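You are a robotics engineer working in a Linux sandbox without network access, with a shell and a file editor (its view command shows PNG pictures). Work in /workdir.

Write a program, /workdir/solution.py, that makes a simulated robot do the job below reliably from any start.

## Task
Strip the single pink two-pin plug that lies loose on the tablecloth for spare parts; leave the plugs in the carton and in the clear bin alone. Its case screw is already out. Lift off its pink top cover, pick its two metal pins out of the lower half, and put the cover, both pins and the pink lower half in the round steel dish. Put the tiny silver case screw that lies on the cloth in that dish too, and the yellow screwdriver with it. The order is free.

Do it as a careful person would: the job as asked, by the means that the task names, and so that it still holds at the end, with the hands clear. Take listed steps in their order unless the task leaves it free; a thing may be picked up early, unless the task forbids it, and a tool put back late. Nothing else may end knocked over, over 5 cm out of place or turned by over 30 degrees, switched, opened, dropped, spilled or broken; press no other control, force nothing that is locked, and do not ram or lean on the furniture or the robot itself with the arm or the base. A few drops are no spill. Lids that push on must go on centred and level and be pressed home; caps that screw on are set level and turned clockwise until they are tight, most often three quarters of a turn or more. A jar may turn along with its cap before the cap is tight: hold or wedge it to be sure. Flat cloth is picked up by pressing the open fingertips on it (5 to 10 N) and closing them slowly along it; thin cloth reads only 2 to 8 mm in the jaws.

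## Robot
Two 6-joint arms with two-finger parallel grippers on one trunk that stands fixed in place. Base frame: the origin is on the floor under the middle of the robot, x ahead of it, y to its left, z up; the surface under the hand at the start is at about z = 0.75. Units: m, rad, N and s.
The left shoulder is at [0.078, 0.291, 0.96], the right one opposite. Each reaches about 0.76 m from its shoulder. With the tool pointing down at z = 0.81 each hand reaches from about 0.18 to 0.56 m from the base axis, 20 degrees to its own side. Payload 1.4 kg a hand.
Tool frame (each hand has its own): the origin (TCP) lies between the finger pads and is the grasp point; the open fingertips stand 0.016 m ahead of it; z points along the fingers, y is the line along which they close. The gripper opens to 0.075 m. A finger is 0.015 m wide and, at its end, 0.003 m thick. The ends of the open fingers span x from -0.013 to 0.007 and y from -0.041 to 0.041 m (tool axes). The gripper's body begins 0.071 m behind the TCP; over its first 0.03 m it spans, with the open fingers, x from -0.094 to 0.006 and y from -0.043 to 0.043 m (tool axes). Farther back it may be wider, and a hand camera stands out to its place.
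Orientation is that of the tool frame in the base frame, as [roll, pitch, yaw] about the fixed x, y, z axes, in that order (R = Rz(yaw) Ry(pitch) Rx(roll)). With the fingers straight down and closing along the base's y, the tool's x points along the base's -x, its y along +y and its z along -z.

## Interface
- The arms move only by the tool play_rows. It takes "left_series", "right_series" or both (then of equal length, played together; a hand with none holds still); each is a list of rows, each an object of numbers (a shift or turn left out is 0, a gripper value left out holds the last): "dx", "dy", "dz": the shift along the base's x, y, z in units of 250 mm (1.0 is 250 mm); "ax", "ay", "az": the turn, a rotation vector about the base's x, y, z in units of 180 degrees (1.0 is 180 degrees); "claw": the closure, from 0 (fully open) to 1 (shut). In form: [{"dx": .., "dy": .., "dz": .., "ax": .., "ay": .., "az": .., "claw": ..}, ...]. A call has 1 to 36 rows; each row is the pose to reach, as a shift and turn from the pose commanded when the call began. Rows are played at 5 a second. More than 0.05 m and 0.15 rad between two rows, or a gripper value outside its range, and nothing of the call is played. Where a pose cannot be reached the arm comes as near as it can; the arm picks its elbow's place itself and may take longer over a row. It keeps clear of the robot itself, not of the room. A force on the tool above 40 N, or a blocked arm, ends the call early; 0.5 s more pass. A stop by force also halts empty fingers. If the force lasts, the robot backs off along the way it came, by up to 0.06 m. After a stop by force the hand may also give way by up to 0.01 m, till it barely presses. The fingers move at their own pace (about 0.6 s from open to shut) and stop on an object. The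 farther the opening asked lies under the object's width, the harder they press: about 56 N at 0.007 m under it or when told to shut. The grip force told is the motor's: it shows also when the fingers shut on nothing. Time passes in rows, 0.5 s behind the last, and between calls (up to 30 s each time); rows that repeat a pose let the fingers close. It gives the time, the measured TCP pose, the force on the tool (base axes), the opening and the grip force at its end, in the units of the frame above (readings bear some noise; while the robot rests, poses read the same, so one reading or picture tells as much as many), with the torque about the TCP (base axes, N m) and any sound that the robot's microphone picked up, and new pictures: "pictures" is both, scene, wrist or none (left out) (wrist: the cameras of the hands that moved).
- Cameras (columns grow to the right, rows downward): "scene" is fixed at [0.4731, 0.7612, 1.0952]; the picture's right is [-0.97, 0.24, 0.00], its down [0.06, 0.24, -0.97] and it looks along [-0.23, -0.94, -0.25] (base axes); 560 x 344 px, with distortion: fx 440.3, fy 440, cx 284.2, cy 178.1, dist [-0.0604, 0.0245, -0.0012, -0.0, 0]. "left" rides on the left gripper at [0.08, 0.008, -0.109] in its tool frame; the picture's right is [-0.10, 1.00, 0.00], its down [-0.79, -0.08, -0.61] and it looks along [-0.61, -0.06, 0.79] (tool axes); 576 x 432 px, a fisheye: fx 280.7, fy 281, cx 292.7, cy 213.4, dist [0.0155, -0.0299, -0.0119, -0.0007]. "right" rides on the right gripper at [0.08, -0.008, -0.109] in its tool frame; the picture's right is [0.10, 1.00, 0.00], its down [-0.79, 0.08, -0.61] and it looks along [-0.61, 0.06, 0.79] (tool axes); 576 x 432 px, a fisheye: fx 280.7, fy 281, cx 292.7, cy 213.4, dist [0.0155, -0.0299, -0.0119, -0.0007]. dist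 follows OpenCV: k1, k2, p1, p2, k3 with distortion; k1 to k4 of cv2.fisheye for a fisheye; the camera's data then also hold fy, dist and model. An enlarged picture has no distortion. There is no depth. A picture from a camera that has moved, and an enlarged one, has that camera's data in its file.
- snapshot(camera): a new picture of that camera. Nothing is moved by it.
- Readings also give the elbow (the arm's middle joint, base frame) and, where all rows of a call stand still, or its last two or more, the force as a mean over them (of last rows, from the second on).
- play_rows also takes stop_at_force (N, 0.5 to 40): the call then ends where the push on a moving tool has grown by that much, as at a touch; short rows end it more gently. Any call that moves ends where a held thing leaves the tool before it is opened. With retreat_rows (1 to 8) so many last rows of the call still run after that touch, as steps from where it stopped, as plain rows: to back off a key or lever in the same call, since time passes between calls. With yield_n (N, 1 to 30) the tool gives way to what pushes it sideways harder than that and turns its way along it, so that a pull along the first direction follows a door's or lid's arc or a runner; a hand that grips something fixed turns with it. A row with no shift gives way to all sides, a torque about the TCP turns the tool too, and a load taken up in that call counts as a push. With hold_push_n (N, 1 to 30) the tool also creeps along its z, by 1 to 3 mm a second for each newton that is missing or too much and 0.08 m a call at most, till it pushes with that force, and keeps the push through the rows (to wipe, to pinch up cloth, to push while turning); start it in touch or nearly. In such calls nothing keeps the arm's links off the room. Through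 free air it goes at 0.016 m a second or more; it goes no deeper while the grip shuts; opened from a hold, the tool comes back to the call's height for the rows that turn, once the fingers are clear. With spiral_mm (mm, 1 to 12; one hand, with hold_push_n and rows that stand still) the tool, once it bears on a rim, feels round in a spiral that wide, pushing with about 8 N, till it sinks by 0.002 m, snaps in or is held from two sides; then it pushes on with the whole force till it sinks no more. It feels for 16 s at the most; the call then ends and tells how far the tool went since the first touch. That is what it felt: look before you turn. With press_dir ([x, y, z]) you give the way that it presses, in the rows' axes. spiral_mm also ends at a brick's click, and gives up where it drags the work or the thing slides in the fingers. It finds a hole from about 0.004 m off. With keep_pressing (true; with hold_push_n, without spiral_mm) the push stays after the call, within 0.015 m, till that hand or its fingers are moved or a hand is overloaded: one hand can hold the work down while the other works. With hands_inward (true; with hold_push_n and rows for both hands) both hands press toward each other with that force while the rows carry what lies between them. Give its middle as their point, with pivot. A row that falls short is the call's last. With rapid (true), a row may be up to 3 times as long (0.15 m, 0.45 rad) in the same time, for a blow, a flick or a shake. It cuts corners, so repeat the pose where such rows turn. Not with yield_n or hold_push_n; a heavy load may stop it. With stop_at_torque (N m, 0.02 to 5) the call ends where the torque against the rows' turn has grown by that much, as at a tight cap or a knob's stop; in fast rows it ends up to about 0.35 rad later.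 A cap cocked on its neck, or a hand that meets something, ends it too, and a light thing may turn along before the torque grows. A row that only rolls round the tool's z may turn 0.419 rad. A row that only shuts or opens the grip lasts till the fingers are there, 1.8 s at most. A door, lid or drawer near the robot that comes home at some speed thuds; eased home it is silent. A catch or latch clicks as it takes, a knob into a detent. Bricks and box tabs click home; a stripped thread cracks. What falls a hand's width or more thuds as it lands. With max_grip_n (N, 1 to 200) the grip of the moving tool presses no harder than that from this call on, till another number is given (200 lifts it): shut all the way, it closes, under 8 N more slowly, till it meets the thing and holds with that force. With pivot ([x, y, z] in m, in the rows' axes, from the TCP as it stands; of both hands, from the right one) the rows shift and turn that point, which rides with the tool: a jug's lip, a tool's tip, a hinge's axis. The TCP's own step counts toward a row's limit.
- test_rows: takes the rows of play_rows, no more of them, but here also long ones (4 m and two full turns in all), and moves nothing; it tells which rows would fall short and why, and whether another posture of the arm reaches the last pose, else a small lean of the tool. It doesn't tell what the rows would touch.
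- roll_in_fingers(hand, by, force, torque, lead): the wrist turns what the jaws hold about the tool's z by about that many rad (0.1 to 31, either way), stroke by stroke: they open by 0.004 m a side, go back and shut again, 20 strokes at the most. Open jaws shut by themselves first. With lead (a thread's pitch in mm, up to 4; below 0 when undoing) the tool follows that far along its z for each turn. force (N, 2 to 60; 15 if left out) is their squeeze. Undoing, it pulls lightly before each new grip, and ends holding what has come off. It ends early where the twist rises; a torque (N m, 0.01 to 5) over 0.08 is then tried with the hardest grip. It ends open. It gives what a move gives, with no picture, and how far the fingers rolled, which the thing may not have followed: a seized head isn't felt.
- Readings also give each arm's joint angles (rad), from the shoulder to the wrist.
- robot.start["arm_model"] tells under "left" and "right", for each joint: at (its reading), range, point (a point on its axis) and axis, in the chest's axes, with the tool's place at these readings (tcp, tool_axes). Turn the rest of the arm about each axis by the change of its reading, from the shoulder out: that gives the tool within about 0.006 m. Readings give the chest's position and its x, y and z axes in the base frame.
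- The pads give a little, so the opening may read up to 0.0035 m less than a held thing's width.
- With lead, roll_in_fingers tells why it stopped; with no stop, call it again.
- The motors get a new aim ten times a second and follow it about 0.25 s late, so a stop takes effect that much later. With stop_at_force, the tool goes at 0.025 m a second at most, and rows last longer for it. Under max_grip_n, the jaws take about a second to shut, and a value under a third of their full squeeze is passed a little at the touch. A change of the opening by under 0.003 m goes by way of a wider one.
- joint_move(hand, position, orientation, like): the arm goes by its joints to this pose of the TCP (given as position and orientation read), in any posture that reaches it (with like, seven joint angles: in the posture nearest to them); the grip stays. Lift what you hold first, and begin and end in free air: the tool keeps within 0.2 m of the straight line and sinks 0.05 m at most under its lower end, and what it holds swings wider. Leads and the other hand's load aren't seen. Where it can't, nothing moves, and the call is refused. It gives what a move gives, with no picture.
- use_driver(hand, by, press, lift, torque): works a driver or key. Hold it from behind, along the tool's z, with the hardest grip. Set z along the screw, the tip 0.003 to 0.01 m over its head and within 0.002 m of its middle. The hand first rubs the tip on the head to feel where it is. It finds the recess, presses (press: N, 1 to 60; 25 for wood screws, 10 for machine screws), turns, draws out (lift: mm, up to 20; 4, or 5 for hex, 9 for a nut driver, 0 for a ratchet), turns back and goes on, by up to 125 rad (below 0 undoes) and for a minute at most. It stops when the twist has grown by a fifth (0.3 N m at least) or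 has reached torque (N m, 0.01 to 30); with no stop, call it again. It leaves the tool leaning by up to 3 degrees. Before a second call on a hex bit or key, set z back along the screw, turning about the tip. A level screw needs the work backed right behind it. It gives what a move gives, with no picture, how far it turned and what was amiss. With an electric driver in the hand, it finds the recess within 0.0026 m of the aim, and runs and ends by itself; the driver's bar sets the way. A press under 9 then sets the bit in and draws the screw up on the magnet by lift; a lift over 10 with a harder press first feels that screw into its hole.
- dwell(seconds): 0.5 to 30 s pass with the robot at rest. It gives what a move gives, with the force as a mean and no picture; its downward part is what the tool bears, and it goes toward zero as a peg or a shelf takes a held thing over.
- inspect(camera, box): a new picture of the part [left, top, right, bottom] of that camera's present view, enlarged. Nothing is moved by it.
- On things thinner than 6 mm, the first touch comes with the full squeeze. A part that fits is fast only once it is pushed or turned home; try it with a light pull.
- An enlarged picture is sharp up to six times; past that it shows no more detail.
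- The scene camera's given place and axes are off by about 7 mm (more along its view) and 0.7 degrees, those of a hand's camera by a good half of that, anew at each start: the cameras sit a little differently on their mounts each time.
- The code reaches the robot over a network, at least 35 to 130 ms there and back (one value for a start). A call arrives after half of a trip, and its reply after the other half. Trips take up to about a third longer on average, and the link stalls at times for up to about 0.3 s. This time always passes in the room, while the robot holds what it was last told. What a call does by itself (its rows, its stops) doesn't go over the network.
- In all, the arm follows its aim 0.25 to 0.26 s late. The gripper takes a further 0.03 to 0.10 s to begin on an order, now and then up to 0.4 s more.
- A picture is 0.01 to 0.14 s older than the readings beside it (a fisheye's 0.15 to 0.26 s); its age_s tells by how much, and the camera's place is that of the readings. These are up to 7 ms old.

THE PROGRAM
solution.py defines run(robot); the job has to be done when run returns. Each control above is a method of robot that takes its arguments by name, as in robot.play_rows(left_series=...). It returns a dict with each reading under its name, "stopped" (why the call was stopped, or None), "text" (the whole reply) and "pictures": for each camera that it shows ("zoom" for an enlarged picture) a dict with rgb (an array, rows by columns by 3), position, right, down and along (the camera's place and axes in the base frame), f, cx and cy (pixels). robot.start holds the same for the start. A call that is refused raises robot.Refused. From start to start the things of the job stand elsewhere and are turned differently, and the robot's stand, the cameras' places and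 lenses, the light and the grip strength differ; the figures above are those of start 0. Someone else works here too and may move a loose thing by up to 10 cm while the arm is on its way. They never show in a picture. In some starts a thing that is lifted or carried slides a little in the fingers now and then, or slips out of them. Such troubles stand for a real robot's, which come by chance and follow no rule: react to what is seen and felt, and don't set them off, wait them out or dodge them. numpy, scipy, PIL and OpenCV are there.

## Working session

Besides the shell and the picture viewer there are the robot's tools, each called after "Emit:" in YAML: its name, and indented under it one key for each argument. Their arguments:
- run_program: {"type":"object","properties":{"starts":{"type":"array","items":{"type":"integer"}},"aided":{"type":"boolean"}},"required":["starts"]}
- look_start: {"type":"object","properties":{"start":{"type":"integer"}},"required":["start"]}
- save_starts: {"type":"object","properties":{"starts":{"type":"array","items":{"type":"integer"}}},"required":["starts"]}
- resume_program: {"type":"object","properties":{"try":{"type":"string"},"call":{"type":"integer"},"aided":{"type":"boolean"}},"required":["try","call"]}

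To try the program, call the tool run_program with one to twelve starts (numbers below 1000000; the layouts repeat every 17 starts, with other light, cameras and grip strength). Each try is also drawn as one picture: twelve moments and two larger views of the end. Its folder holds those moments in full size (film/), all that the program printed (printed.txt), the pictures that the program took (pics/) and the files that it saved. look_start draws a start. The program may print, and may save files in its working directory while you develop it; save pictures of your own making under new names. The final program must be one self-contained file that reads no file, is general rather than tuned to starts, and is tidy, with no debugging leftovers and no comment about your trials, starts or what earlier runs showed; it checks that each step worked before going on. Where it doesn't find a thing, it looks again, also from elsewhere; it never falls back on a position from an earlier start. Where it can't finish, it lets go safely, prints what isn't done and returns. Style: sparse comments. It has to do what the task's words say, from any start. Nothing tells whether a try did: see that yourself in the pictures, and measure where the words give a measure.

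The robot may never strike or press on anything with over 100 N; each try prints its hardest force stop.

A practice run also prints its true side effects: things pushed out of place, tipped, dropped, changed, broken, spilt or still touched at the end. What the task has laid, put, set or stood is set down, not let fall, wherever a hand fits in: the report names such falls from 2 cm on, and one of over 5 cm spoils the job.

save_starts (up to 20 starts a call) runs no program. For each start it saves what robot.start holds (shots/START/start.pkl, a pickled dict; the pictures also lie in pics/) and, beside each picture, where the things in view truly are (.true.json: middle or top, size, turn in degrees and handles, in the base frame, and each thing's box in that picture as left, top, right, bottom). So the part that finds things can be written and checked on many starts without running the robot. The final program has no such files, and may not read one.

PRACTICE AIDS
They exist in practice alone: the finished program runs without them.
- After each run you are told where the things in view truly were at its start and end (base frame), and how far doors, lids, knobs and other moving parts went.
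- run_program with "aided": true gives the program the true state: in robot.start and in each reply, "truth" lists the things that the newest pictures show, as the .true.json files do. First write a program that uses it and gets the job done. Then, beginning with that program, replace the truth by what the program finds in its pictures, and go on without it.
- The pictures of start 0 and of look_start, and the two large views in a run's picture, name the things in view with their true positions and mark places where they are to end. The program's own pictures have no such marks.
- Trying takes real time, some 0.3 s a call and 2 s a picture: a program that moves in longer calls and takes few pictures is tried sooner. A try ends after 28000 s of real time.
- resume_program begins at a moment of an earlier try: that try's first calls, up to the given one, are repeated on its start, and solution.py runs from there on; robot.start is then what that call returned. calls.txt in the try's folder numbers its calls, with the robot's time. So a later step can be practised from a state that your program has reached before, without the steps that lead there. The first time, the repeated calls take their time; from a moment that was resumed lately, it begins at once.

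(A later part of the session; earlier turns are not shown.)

View /tmp/a.png

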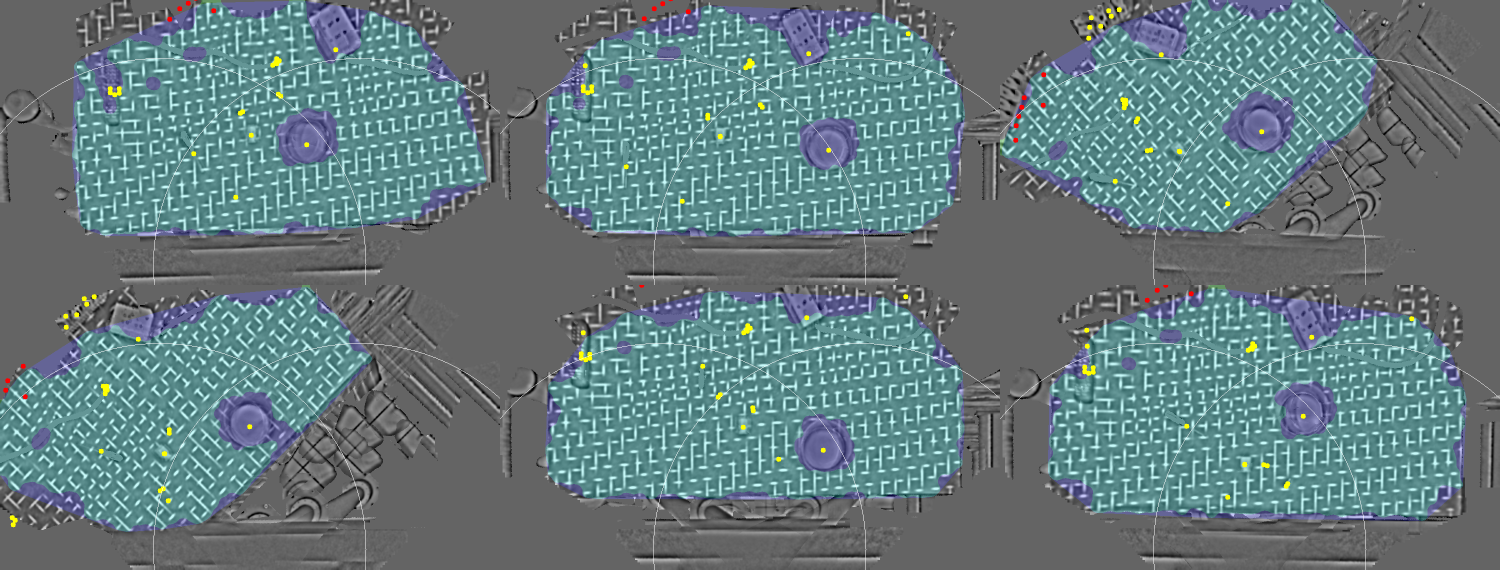

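```bash
cd /workdir && ls -la . src && cat build.sh && wc -l src/*
```

```text
.:
total 280
drwxr-xr-x  8 agent agent  4096 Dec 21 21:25 .
drwxr-xr-x 22 root  root   4096 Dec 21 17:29 ..
drwxr-xr-x  2 agent agent  4096 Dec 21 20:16 __pycache__
-rw-r--r--  1 agent agent   584 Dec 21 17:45 an1.py
-rw-r--r--  1 agent agent   578 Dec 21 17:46 an2.py
-rw-r--r--  1 agent agent   795 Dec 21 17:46 an3.py
-rw-r--r--  1 agent agent  2368 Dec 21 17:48 ba.py
-rwxr-xr-x  1 agent agent   155 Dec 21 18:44 build.sh
-rw-r--r--  1 agent agent  4205 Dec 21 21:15 ds.py
-rw-r--r--  1 agent agent   544 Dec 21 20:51 e1.py
-rw-r--r--  1 agent agent  1304 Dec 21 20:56 e2.py
-rw-r--r--  1 agent agent   618 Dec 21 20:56 e3.py
-rw-r--r--  1 agent agent   708 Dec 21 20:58 e4.py
-rw-r--r--  1 agent agent  2353 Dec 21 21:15 e5.py
-rw-r--r--  1 agent agent   960 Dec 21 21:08 e5c.py
-rw-r--r--  1 agent agent   835 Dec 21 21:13 e6.py
-rw-r--r--  1 agent agent   939 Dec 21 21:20 e7.py
-rw-r--r--  1 agent agent  1388 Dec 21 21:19 e8.py
-rw-r--r--  1 agent agent   755 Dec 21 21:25 e9.py
-rw-r--r--  1 agent agent  1785 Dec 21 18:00 exp.py
-rw-r--r--  1 agent agent  4049 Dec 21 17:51 exp_core.py
-rw-r--r--  1 agent agent   472 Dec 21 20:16 exp_data.py
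-rw-r--r--  1 agent agent   671 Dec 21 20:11 exp_self.py
-rw-r--r--  1 agent agent  1380 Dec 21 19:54 exp_sys.py
-rw-r--r--  1 agent agent  1841 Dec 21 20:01 exp_touch.py
-rw-r--r--  1 agent agent  1945 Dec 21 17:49 fit.py
-rw-r--r--  1 agent agent  1429 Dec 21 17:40 geo.py
-rw-r--r--  1 agent agent  1299 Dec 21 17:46 kin.py
-rw-r--r--  1 agent agent   817 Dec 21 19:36 lg.py
-rw-r--r--  1 agent agent   721 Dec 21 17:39 mont.py
drwxr-xr-x  2 agent agent  4096 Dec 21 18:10 pics
-rw-r--r--  1 agent agent  1610 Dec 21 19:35 pv.py
-rw-r--r--  1 agent agent   736 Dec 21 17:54 reach.py
-rw-r--r--  1 agent agent  1643 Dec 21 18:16 replay.py
drwxr-xr-x 42 agent agent  4096 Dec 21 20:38 runs
drwxr-xr-x 19 agent agent  4096 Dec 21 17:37 shots
-rw-r--r--  1 agent agent  1395 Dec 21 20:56 sim.pkl
-rw-r--r--  1 agent agent  5277 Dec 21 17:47 slam.py
-rw-r--r--  1 agent agent 68795 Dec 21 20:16 solution.py
drwxr-xr-x  2 agent agent  4096 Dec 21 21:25 src
drwxr-xr-x  3 agent agent  4096 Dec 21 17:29 start0
-rw-r--r--  1 agent agent   494 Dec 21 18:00 t1.py
-rw-r--r--  1 agent agent  1145 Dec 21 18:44 t10.py
-rw-r--r--  1 agent agent  2129 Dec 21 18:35 t2.py
-rw-r--r--  1 agent agent   880 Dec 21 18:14 t3.py
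-rw-r--r--  1 agent agent  2619 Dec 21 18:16 t4.py
-rw-r--r--  1 agent agent  1147 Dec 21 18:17 t5.py
-rw-r--r--  1 agent agent  1835 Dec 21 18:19 t6.py
-rw-r--r--  1 agent agent   970 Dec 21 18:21 t7.py
-rw-r--r--  1 agent agent  1008 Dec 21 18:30 t8.py
-rw-r--r--  1 agent agent  1205 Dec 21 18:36 t9.py

src:
total 92
drwxr-xr-x 2 agent agent  4096 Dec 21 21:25 .
drwxr-xr-x 8 agent agent  4096 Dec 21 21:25 ..
-rw-r--r-- 1 agent agent  8440 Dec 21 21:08 a_geometry.py
-rw-r--r-- 1 agent agent 10524 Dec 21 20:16 b_arm.py
-rw-r--r-- 1 agent agent  9746 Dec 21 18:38 c_cloth.py
-rw-r--r-- 1 agent agent 11315 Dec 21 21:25 d_things.py
-rw-r--r-- 1 agent agent  2563 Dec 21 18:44 dev_rec.py
-rw-r--r-- 1 agent agent  6717 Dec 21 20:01 e_rig.py
-rw-r--r-- 1 agent agent  7002 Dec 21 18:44 f_plan.py
-rw-r--r-- 1 agent agent 14352 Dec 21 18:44 g_job.py
#!/bin/sh
cd /workdir && cat src/[a-z]_*.py src/dev_rec.py > solution.py && echo "DEV_LOOKS = ${1:-0}" >> solution.py && python3 -m py_compile solution.py
  198 src/a_geometry.py
  207 src/b_arm.py
  195 src/c_cloth.py
  208 src/d_things.py
   69 src/dev_rec.py
  141 src/e_rig.py
  125 src/f_plan.py
  307 src/g_job.py
 1450 total
```

```bash
cd /workdir && cat src/a_geometry.py src/b_arm.py
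```

```text
"""Strips the loose plug and puts its parts, its screw and the screwdriver in the steel dish.

The arms' readings are only roughly true, so every hand picture is located on a map of the
tablecloth's pattern. Things and fingertips are measured in that map's frame.
"""
import copy

import cv2
import numpy as np
from scipy.optimize import least_squares, minimize
from scipy.spatial.transform import Rotation

TABLE = 0.75
UP = np.array([0.0, 0.0, 1.0])
norm = np.linalg.norm


class Trouble(Exception):
    """A step did not work."""


def turn(vector):
    return Rotation.from_rotvec(vector).as_matrix()


def turn_between(a, b):
    """The rotation vector that takes the axes a to the axes b."""
    return Rotation.from_matrix(b @ np.swapaxes(a, -1, -2)).as_rotvec()


def apply(R, v):
    return (R @ np.asarray(v)[..., None])[..., 0]


def wrap(angle):
    return (angle + np.pi) % (2 * np.pi) - np.pi


def heading(yaw):
    return np.stack([np.cos(yaw), np.sin(yaw), np.zeros_like(yaw)], -1)


def attitude(yaw, pitch=0.0, roll=0.0):
    """Tool axes with the fingers down; a positive pitch leans the fingertips out along the yaw."""
    angles = np.stack(np.broadcast_arrays(yaw, -np.asarray(pitch), roll), -1)
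    return Rotation.from_euler('ZYX', angles).as_matrix() * [-1, 1, -1]


def angles_of(R):
    return Rotation.from_matrix(R * [-1, 1, -1]).as_euler('ZYX') * [1, -1, 1]


def blur(image, sigma):
    return cv2.GaussianBlur(image, (0, 0), sigma)


def disc(radius):
    size = 2 * int(round(radius)) + 1
    return cv2.getStructuringElement(cv2.MORPH_ELLIPSE, (size, size))


def sample(image, u, mode=cv2.INTER_LINEAR):
    """The image's values at the pixels u; 0 outside it."""
    flat = np.clip(np.reshape(u, (-1, 2)), -9, 9999).astype(np.float32)
    rows = np.resize(flat, (len(flat) // 1024 + 1, 1024, 2))
    values = cv2.remap(image, rows, None, mode).reshape(-1, *image.shape[2:])
    return values[:len(flat)].reshape(np.shape(u)[:-1] + image.shape[2:])


def grid(*axes):
    return np.stack(np.meshgrid(*axes, indexing='ij'), -1).reshape(-1, len(axes))


def span(half, step):
    return np.arange(-int(half / step), int(half / step) + 1) * step


def trace(corners, step):
    """A line through the corners, cut into short pieces, each given by its two ends."""
    corners = np.asarray(corners, float)
    runs = [np.linspace(a, b, int(norm(b - a) / step) + 2) for a, b in zip(corners, corners[1:])]
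    return np.concatenate([np.stack([run[:-1], run[1:]], 1) for run in runs])


def best_of(score, guesses, steps, soft, keep=4):
    """Climbs score(parameters, softness) from the best few guesses; gives the top and its parameters."""
    first = np.concatenate([score(part, soft) for part in np.array_split(guesses, len(guesses) // 1500 + 1)])
    around, tops = grid(*[(0, -1, 1)] * len(steps)) * steps, []
    for _ in range(keep):
        x = guesses[np.argmax(first)]
        first[(np.abs(guesses - x) < 2.5 * np.asarray(steps)).all(1)] = -np.inf
        for size, softness in ((0.5, soft), (0.25, soft / 2), (0.12, 1), (0.05, 1)):
            for _ in range(6):
                values = score(x + size * around, softness)
                x = x + size * around[np.argmax(values)]
                if np.argmax(values) == 0:
                    break
        tops.append((values.max(), x))
    return max(tops, key=lambda top: top[0])


class View:
    """A picture with its camera's place t and axes R."""

    def __init__(self, picture):
        self.rgb = np.asarray(picture['rgb'])
        self.focal = np.array([picture['f'], picture.get('fy', picture['f'])])
        self.centre = np.array([picture['cx'], picture['cy']])
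        self.size = np.array(self.rgb.shape[1::-1])
        self.dist = np.array(picture['dist']) if picture.get('model') == 'fisheye' else None
        axes = np.stack([picture['right'], picture['down'], picture['along']], 1)
        self.R = Rotation.from_matrix(axes).as_matrix()
        self.t = np.array(picture['position'], float)
        self.clear = np.ones(self.rgb.shape[:2], np.uint8)
        self.cache = {}

    def bent(self, angle):
        a2, k = angle * angle, self.dist
        return angle * (1 + a2 * (k[0] + a2 * (k[1] + a2 * (k[2] + a2 * k[3]))))

    def pixels(self, d):
        """Pixels of points given in the camera's axes."""
        if self.dist is None:
            return self.centre + self.focal * d[..., :2] / np.maximum(d[..., 2:], 1e-3)
        r = np.hypot(d[..., 0], d[..., 1]) + 1e-12
        angle = np.arctan2(r, d[..., 2])
        scale = np.where(angle < 1.3, self.bent(angle), 3.0) / r
        return self.centre + self.focal * d[..., :2] * scale[..., None]

    def rays(self, u):
        a = (np.asarray(u, float) - self.centre) / self.focal
        r = norm(a, axis=-1, keepdims=True) + 1e-12
        angle = np.arctan(r) if self.dist is None else r
        for _ in range(0 if self.dist is None else 10):
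            angle = np.minimum(angle + r - self.bent(angle), 1.35)
        return np.concatenate([a / r * np.sin(angle), np.cos(angle)], -1)

    def project(self, points):
        return self.pixels((np.asarray(points) - self.t) @ self.R)

    def ground(self, u, z=TABLE):
        d = self.rays(u) @ self.R.T
        return self.t + d * (z - self.t[2]) / np.minimum(d[..., 2:], -1e-3)

    def sees(self, points, margin=0):
        u = self.project(np.reshape(points, (-1, 3)))
        inside = ((u >= margin) & (u < self.size - 1 - margin)).all(1)
        return inside & (sample(self.clear, u, cv2.INTER_NEAREST) > 0)

    def hide(self, points):
        """Marks what the hull of the points covers as not to be looked at."""
        d = (points - self.t) @ self.R
        u = self.pixels(d[d[:, 2] > 0.3 * norm(d, axis=1)])
        if len(u):
            cv2.fillConvexPoly(self.clear, cv2.convexHull(np.round(u).astype(np.int32)), 0)

    def per_metre(self, point):
        """Pixels to a metre of level ground at the point."""
        u = self.project(point + np.array([(0, 0, 0), (1e-3, 0, 0), (0, 1e-3, 0)]))
        return 1e3 * np.sqrt(abs(np.linalg.det(u[1:] - u[0])))

    def slope(self, points):
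        """The tangent of the angle between the upright and the line of sight to the points."""
        return norm((points - self.t)[..., :2], axis=-1) / (self.t[2] - TABLE)

    def from_above(self, middle, half, per_metre):
        """The square about the middle as it would look with the camera turned straight down."""
        view, size = copy.copy(self), int(2 * half * per_metre)
        view.R, view.dist, view.cache, view.size = np.diag([1.0, -1, -1]), None, {}, np.array([size, size])
        view.focal = np.full(2, (self.t[2] - middle[2]) * per_metre)
        view.centre = size / 2 - (middle - self.t)[:2] * [1, -1] * per_metre
        offsets = (np.dstack(np.meshgrid(range(size), range(size))) - size / 2) * [1, -1] / per_metre
        u = self.project(middle + np.dstack([offsets, np.zeros((size, size))]))
        view.rgb = sample(self.rgb, np.clip(u, 0, self.size - 1), cv2.INTER_CUBIC)
        view.clear = sample(self.clear, u, cv2.INTER_NEAREST)
        return view

    def sharpness(self):
        """How much steeper than a blurred edge each pixel is, and its direction as a doubled angle."""
        if 'sharpness' not in self.cache:
            light = np.sqrt(self.rgb.astype(np.float32) + 8)
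            fine, broad = (np.stack([cv2.Sobel(blur(light, sigma), -1, *d) / 8 for d in ((1, 0), (0, 1))])
                           for sigma in (0.8, 2.2))
            steep, (gx, gy) = np.sqrt((fine * fine).sum((0, 3))) + 1e-6, fine
            direction = np.dstack([(gx * gx - gy * gy).sum(2), (2 * gx * gy).sum(2)]) / steep[..., None] ** 2
            self.cache['sharpness'] = np.maximum(steep - 1.1 * np.sqrt((broad * broad).sum((0, 3))), 0), direction
        return self.cache['sharpness']

    def edge_match(self, u, soft):
        """For pieces of line, given by their ends' pixels: how well each lies along a sharp edge."""
        if soft not in self.cache:
            sharp, direction = self.sharpness()
            self.cache[soft] = blur(direction * (self.clear * sharp / (sharp + 0.08))[..., None], 0.8 * soft)
        dx, dy = np.moveaxis(u[..., 1, :] - u[..., 0, :], -1, 0)
        edge = sample(self.cache[soft], (u[..., 0, :] + u[..., 1, :]) / 2)
        return (edge[..., 0] * (dy * dy - dx * dx) - edge[..., 1] * 2 * dx * dy) / (dx * dx + dy * dy + 1e-9)


JOINTS = [0, 1, 3, 4, 5, 6]
FULL_OPEN = 0.075
TIP = np.array([-0.001, 0.0, 0.016])
# Error model: joint offsets, sag per N m, turn and shift of the shoulder and of the camera's mount.
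ERROR_MEAN = np.r_[0, 0.012, 0, 0, 0, 0, 0, 0.0005, 0.0005, 0.008, 0.04, 0,
                   0, -0.018, 0, 0, 0, 0, np.zeros(6)]
ERROR_SPREAD = np.r_[0.02, 0.01, 0.01, 0.05, 0.02, 0.05, 1e-6, 0.001, 0.001, 0.01, 0.015, 1e-6,
                     0.01, 0.01, 0.01, 0.002, 0.002, 0.003, [0.008] * 3, [0.005] * 3]
LINK_MASS = np.array([0, 1.3, 1.0, 0.45, 0.4, 0.6])
# A finger's height above its end, front, back and thickness; and its outline as the hand's camera sees it.
FINGER = np.array([(0, 5.5, -5, 3), (13.5, 7, -17.5, 5), (25, 8.5, -25, 7), (48, 11, -42, 18),
                   (64, 11, -90, 26), (87, 11, -90, 26)]) * 1e-3
FINGER_EDGES = trace(np.array([(-24.6, 0, -26.3), (-17.2, 0, -14.8), (-4.8, 0, -1.3), (5.5, 0, -1.3),
                               (5.5, 2.9, -0.5), (8.5, 4.8, -25.3)]) * 1e-3, 0.001)


class Arm:
    """One arm's kinematics. Its poses are those of the point midway between the fingertips' ends."""

    def __init__(self, start, name):
        self.name, self.side = name, 1 if name == 'left' else -1
        model, chest = start['arm_model'][name], np.array(start['chest axes']).T
        self.zero = np.array(model['at'])[JOINTS]
        self.limits = np.array(model['range'])[JOINTS].T
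        self.points = np.array(model['point'])[JOINTS] @ chest.T + start['chest position']
        self.axes = np.array(model['axis'])[JOINTS] @ chest.T
        self.axes /= norm(self.axes, axis=1, keepdims=True)
        self.tcp = chest @ model['tcp'] + start['chest position']
        self.tool = Rotation.from_matrix(chest @ np.array(model['tool_axes']).T).as_matrix()
        self.shoulder = self.points[0]
        self.errors = ERROR_MEAN.copy()
        self.drift = np.eye(3), np.zeros(3)
        self.sightings = []
        self.read(start)
        self.aim = self.q.copy()
        self.opening = FULL_OPEN
        self.measured = False
        self.wide = self.load = None
        p, R = self.chain(self.q)[:2]
        view = View(start['pictures'][name])
        self.mount = R.T @ view.R, R.T @ (view.t - p)
        self.tip_in_camera = self.mount[0].T @ (TIP - self.mount[1])

    def read(self, reply):
        p = np.array(reply[self.name + '_position'])
        R = Rotation.from_euler('xyz', reply[self.name + '_orientation']).as_matrix()
        seed = np.array(reply[self.name + '_joint angles'])[JOINTS]
        self.q = self.solve(p, R, seed, self.chain, margin=-0.05)[0]
        self.width = reply[self.name + '_gripper_width']
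        self.force = np.array(reply.get(self.name + '_mean force', reply[self.name + '_force']))

    def chain(self, q):
        """The tool's pose as the motors reckon it, and the joints' points and axes."""
        R, t = np.broadcast_to(np.eye(3), q.shape[:-1] + (3, 3)), 0.0
        points, axes = [], []
        for i, (point, axis) in enumerate(zip(self.points, self.axes)):
            points.append(R @ point + t)
            axes.append(R @ axis)
            R = R @ turn((q[..., i, None] - self.zero[i]) * axis)
            t = points[-1] - R @ point
        return R @ self.tcp + t, R @ self.tool, np.stack(points, -2), np.stack(axes, -2)

    def gravity(self, q):
        _, R, points, axes = self.chain(q)
        ends = np.concatenate([points[..., 1:, :], points[..., 5:, :] + 0.08 * R[..., None, :, 2]], -2)
        lever = (points + ends)[..., None, :, :] / 2 - points[..., :, None, :]
        moment = (np.triu(np.ones((6, 6)))[..., None] * LINK_MASS[:, None] * lever).sum(-2)
        return (np.cross(moment, -9.81 * UP) * axes).sum(-1)

    def modelled_camera(self, q, e):
        p, R, points, axes = self.chain(q + e[:6] + e[6:12] * self.gravity(q))
        lean = turn(e[12:15])
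        p, R = self.shoulder + e[15:18] + (p - self.shoulder) @ lean.T, lean @ R
        return p + R @ (self.mount[1] + e[21:24]), R @ self.mount[0] @ turn(e[18:21]), points, axes

    def camera(self, q):
        t, R, points, axes = self.modelled_camera(q, self.errors)
        return t + self.drift[1], self.drift[0] @ R, points, axes

    def tip(self, q):
        t, R, points, axes = self.camera(q)
        return t + R @ self.tip_in_camera, R @ self.mount[0].T, points, axes

    @property
    def pose(self):
        return self.tip(self.q)[:2]

    @staticmethod
    def jacobian(p, points, axes):
        return np.swapaxes(np.concatenate([np.cross(axes, p[..., None, :] - points), axes], -1), -1, -2)

    def solve(self, p, R, q, forward, margin):
        for _ in range(16):
            at, axes_at, points, axes = forward(q)
            error = np.concatenate([p - at, 0.3 * turn_between(axes_at, R)], -1)
            if np.abs(error).max() < 1e-5:
                break
            J = self.jacobian(at, points, axes) * np.r_[1, 1, 1, 0.3, 0.3, 0.3][:, None]
            Jt = np.swapaxes(J, -1, -2)
            step = np.linalg.solve(Jt @ J + 1e-5 * np.eye(6), Jt @ error[..., None])[..., 0]
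            step /= np.maximum(1, np.abs(step).max(-1, keepdims=True) / 0.4)
            q = np.clip(q + step, self.limits[0] + margin, self.limits[1] - margin)
        return q, np.abs(error).max(-1) < 3e-4

    def bearing(self, p):
        return np.arctan2(p[..., 1] - self.shoulder[1], p[..., 0] - self.shoulder[0])

    def radius(self, p):
        return norm(np.asarray(p)[..., :2] - self.shoulder[:2], axis=-1)

    def reach(self, p, R, margin=0.04):
        """Joint angles for these fingertip poses, and which of them are in reach and clear of the trunk."""
        bearing = self.bearing(p)
        twist = wrap(angles_of(R)[..., 0] - bearing)
        seed = np.stack(np.broadcast_arrays(bearing * self.axes[0, 2], 0.8, 1.3, 1.0, 1.57,
                                            twist * self.axes[5, 2] / abs(self.axes[5, 2])), -1)
        q, ok = self.solve(p, R, seed, self.tip, margin)
        wrist = self.chain(q)[2][..., 3, :]
        ok &= wrist[..., 0] > np.interp(np.abs(wrist[..., 1]), (0.1, 0.15, 0.2, 0.25), (0.26, 0.235, 0.235, 0.1))
        return q, ok & (q[..., 2] > 0.25) & (q[..., 2] < 2.5) & (q[..., 3] > 0.1)

    def misfit(self, e, gauge=lambda t, R: (t, R)):
        """How far the error model e is from where the camera was seen to be, and from the usual."""
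        q, t, R = (np.array(x) for x in zip(*self.sightings))
        t, R = gauge(t, R)
        t0, R0 = self.modelled_camera(q, e)[:2]
        return np.r_[(t - t0).ravel() / 0.0005, turn_between(R0, R).ravel() / 0.002,
                     (e - ERROR_MEAN) / ERROR_SPREAD]

    def learn(self, view):
        self.sightings = self.sightings[:8] + self.sightings[8:][-25:] + [(self.q, view.t, view.R)]
        self.errors = least_squares(self.misfit, self.errors, x_scale=ERROR_SPREAD, loss='soft_l1',
                                    f_scale=2, max_nfev=5).x
        t, R = self.modelled_camera(self.q, self.errors)[:2]
        self.drift = view.R @ R.T, view.t - t

    def path(self, poses, speed):
        """Joint aims, one a row, that lead through the poses in arcs about the shoulder."""
        def polar(p, R):
            yaw, pitch, roll = angles_of(R)
            return np.r_[self.radius(p), self.bearing(p), p[2], wrap(yaw - self.bearing(p)), pitch, roll]

        at, stations = polar(*self.pose), []
        for pose in poses:
            to = polar(*pose)
            d = to - at
            n = int(max(norm(d[:3] * [1, max(at[0], to[0]), 1]) / speed,
                        norm([d[1] + d[3], d[4], d[5]]) / min(0.11, 5 * speed))) + 1
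            stations.extend(at + d * np.arange(1, n + 1)[:, None] / n)
            at = to
        r, bearing, z, twist, pitch, roll = np.transpose(stations)
        p = self.shoulder * [1, 1, 0] + r[:, None] * heading(bearing) + z[:, None] * UP
        R = attitude(twist + bearing, pitch, roll)
        q = self.reach(p, R, margin=0.025)[0]
        if norm(self.tip(q)[0] - p, axis=1).max() > 0.006:
            raise Trouble(f'the {self.name} arm cannot go there')
        return list(q)

    def lead(self):
        """How far the commanded place lies from where the tool has got to."""
        return self.chain(self.aim)[0] - self.chain(self.q)[0]

    def shifted_aim(self, shift):
        p, R = self.chain(self.aim)[:2]
        return self.solve(p + shift, R, self.aim, self.chain, margin=0.005)[0]

    def rows(self, aims, opening):
        p0, R0 = self.chain(self.aim)[:2]
        p, R = self.chain(np.array(aims))[:2]
        values = np.c_[(p - p0) / 0.25, turn_between(R0, R) / np.pi]
        rows = [dict(zip(('dx', 'dy', 'dz', 'ax', 'ay', 'az'), map(float, v))) for v in values]
        return [dict(row, claw=float(1 - opening / FULL_OPEN)) for row in rows]

    def measure_fingers(self, views):
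        """Finds the open fingertips in enlarged pictures of each, which shows how the camera sits."""
        ahead = self.tip_in_camera / norm(self.tip_in_camera)
        lines = [(FINGER_EDGES + [0, FULL_OPEN / 2, 0]) * [1, s, 1] @ self.mount[0] for s in (-1, 1)]

        def tips(x):
            return self.tip_in_camera + x[..., :3] * [1, 1, 0] + x[..., 2:3] * ahead

        def score(x, soft):
            spin = turn(-x[:, 3:] * ahead)[:, None]
            return np.mean([view.edge_match(view.pixels(line @ spin + tips(x)[:, None, None]), soft).mean(1)
                            for view, line in zip(views, lines)], 0)

        guesses = grid(span(0.014, 0.0008), span(0.014, 0.0008), span(0.016, 0.003), [0.0])
        top, x = best_of(score, guesses, [0.0008, 0.0008, 0.003, 0.01], 5)
        debug('fingers', self.name, round(top, 2), x * 1000)
        if top > 0.25:
            self.tip_in_camera, self.measured = tips(x), True


def finger_points(heights, side, opening):
    """Points on a finger at these heights above its end, in the fingertip frame."""
    front, back, thick = (np.interp(heights, FINGER[:, 0], column) for column in FINGER[:, 1:].T)
    return np.concatenate([np.c_[x, side * (opening / 2 + y), -np.asarray(heights)]
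                           for x in (front, (front + back) / 2, back) for y in (0 * thick, thick)])


def hand_points(opening):
    heights = np.r_[np.arange(0, 0.048, 0.004), 0.055, 0.064]
    body = grid((0.008, -0.04, -0.094), (-0.045, 0, 0.045), [-0.087])
    camera = grid((0.055, 0.1), (-0.03, 0.03), [-0.105])
    return np.r_[finger_points(heights, -1, opening), finger_points(heights, 1, opening), body, camera]
```

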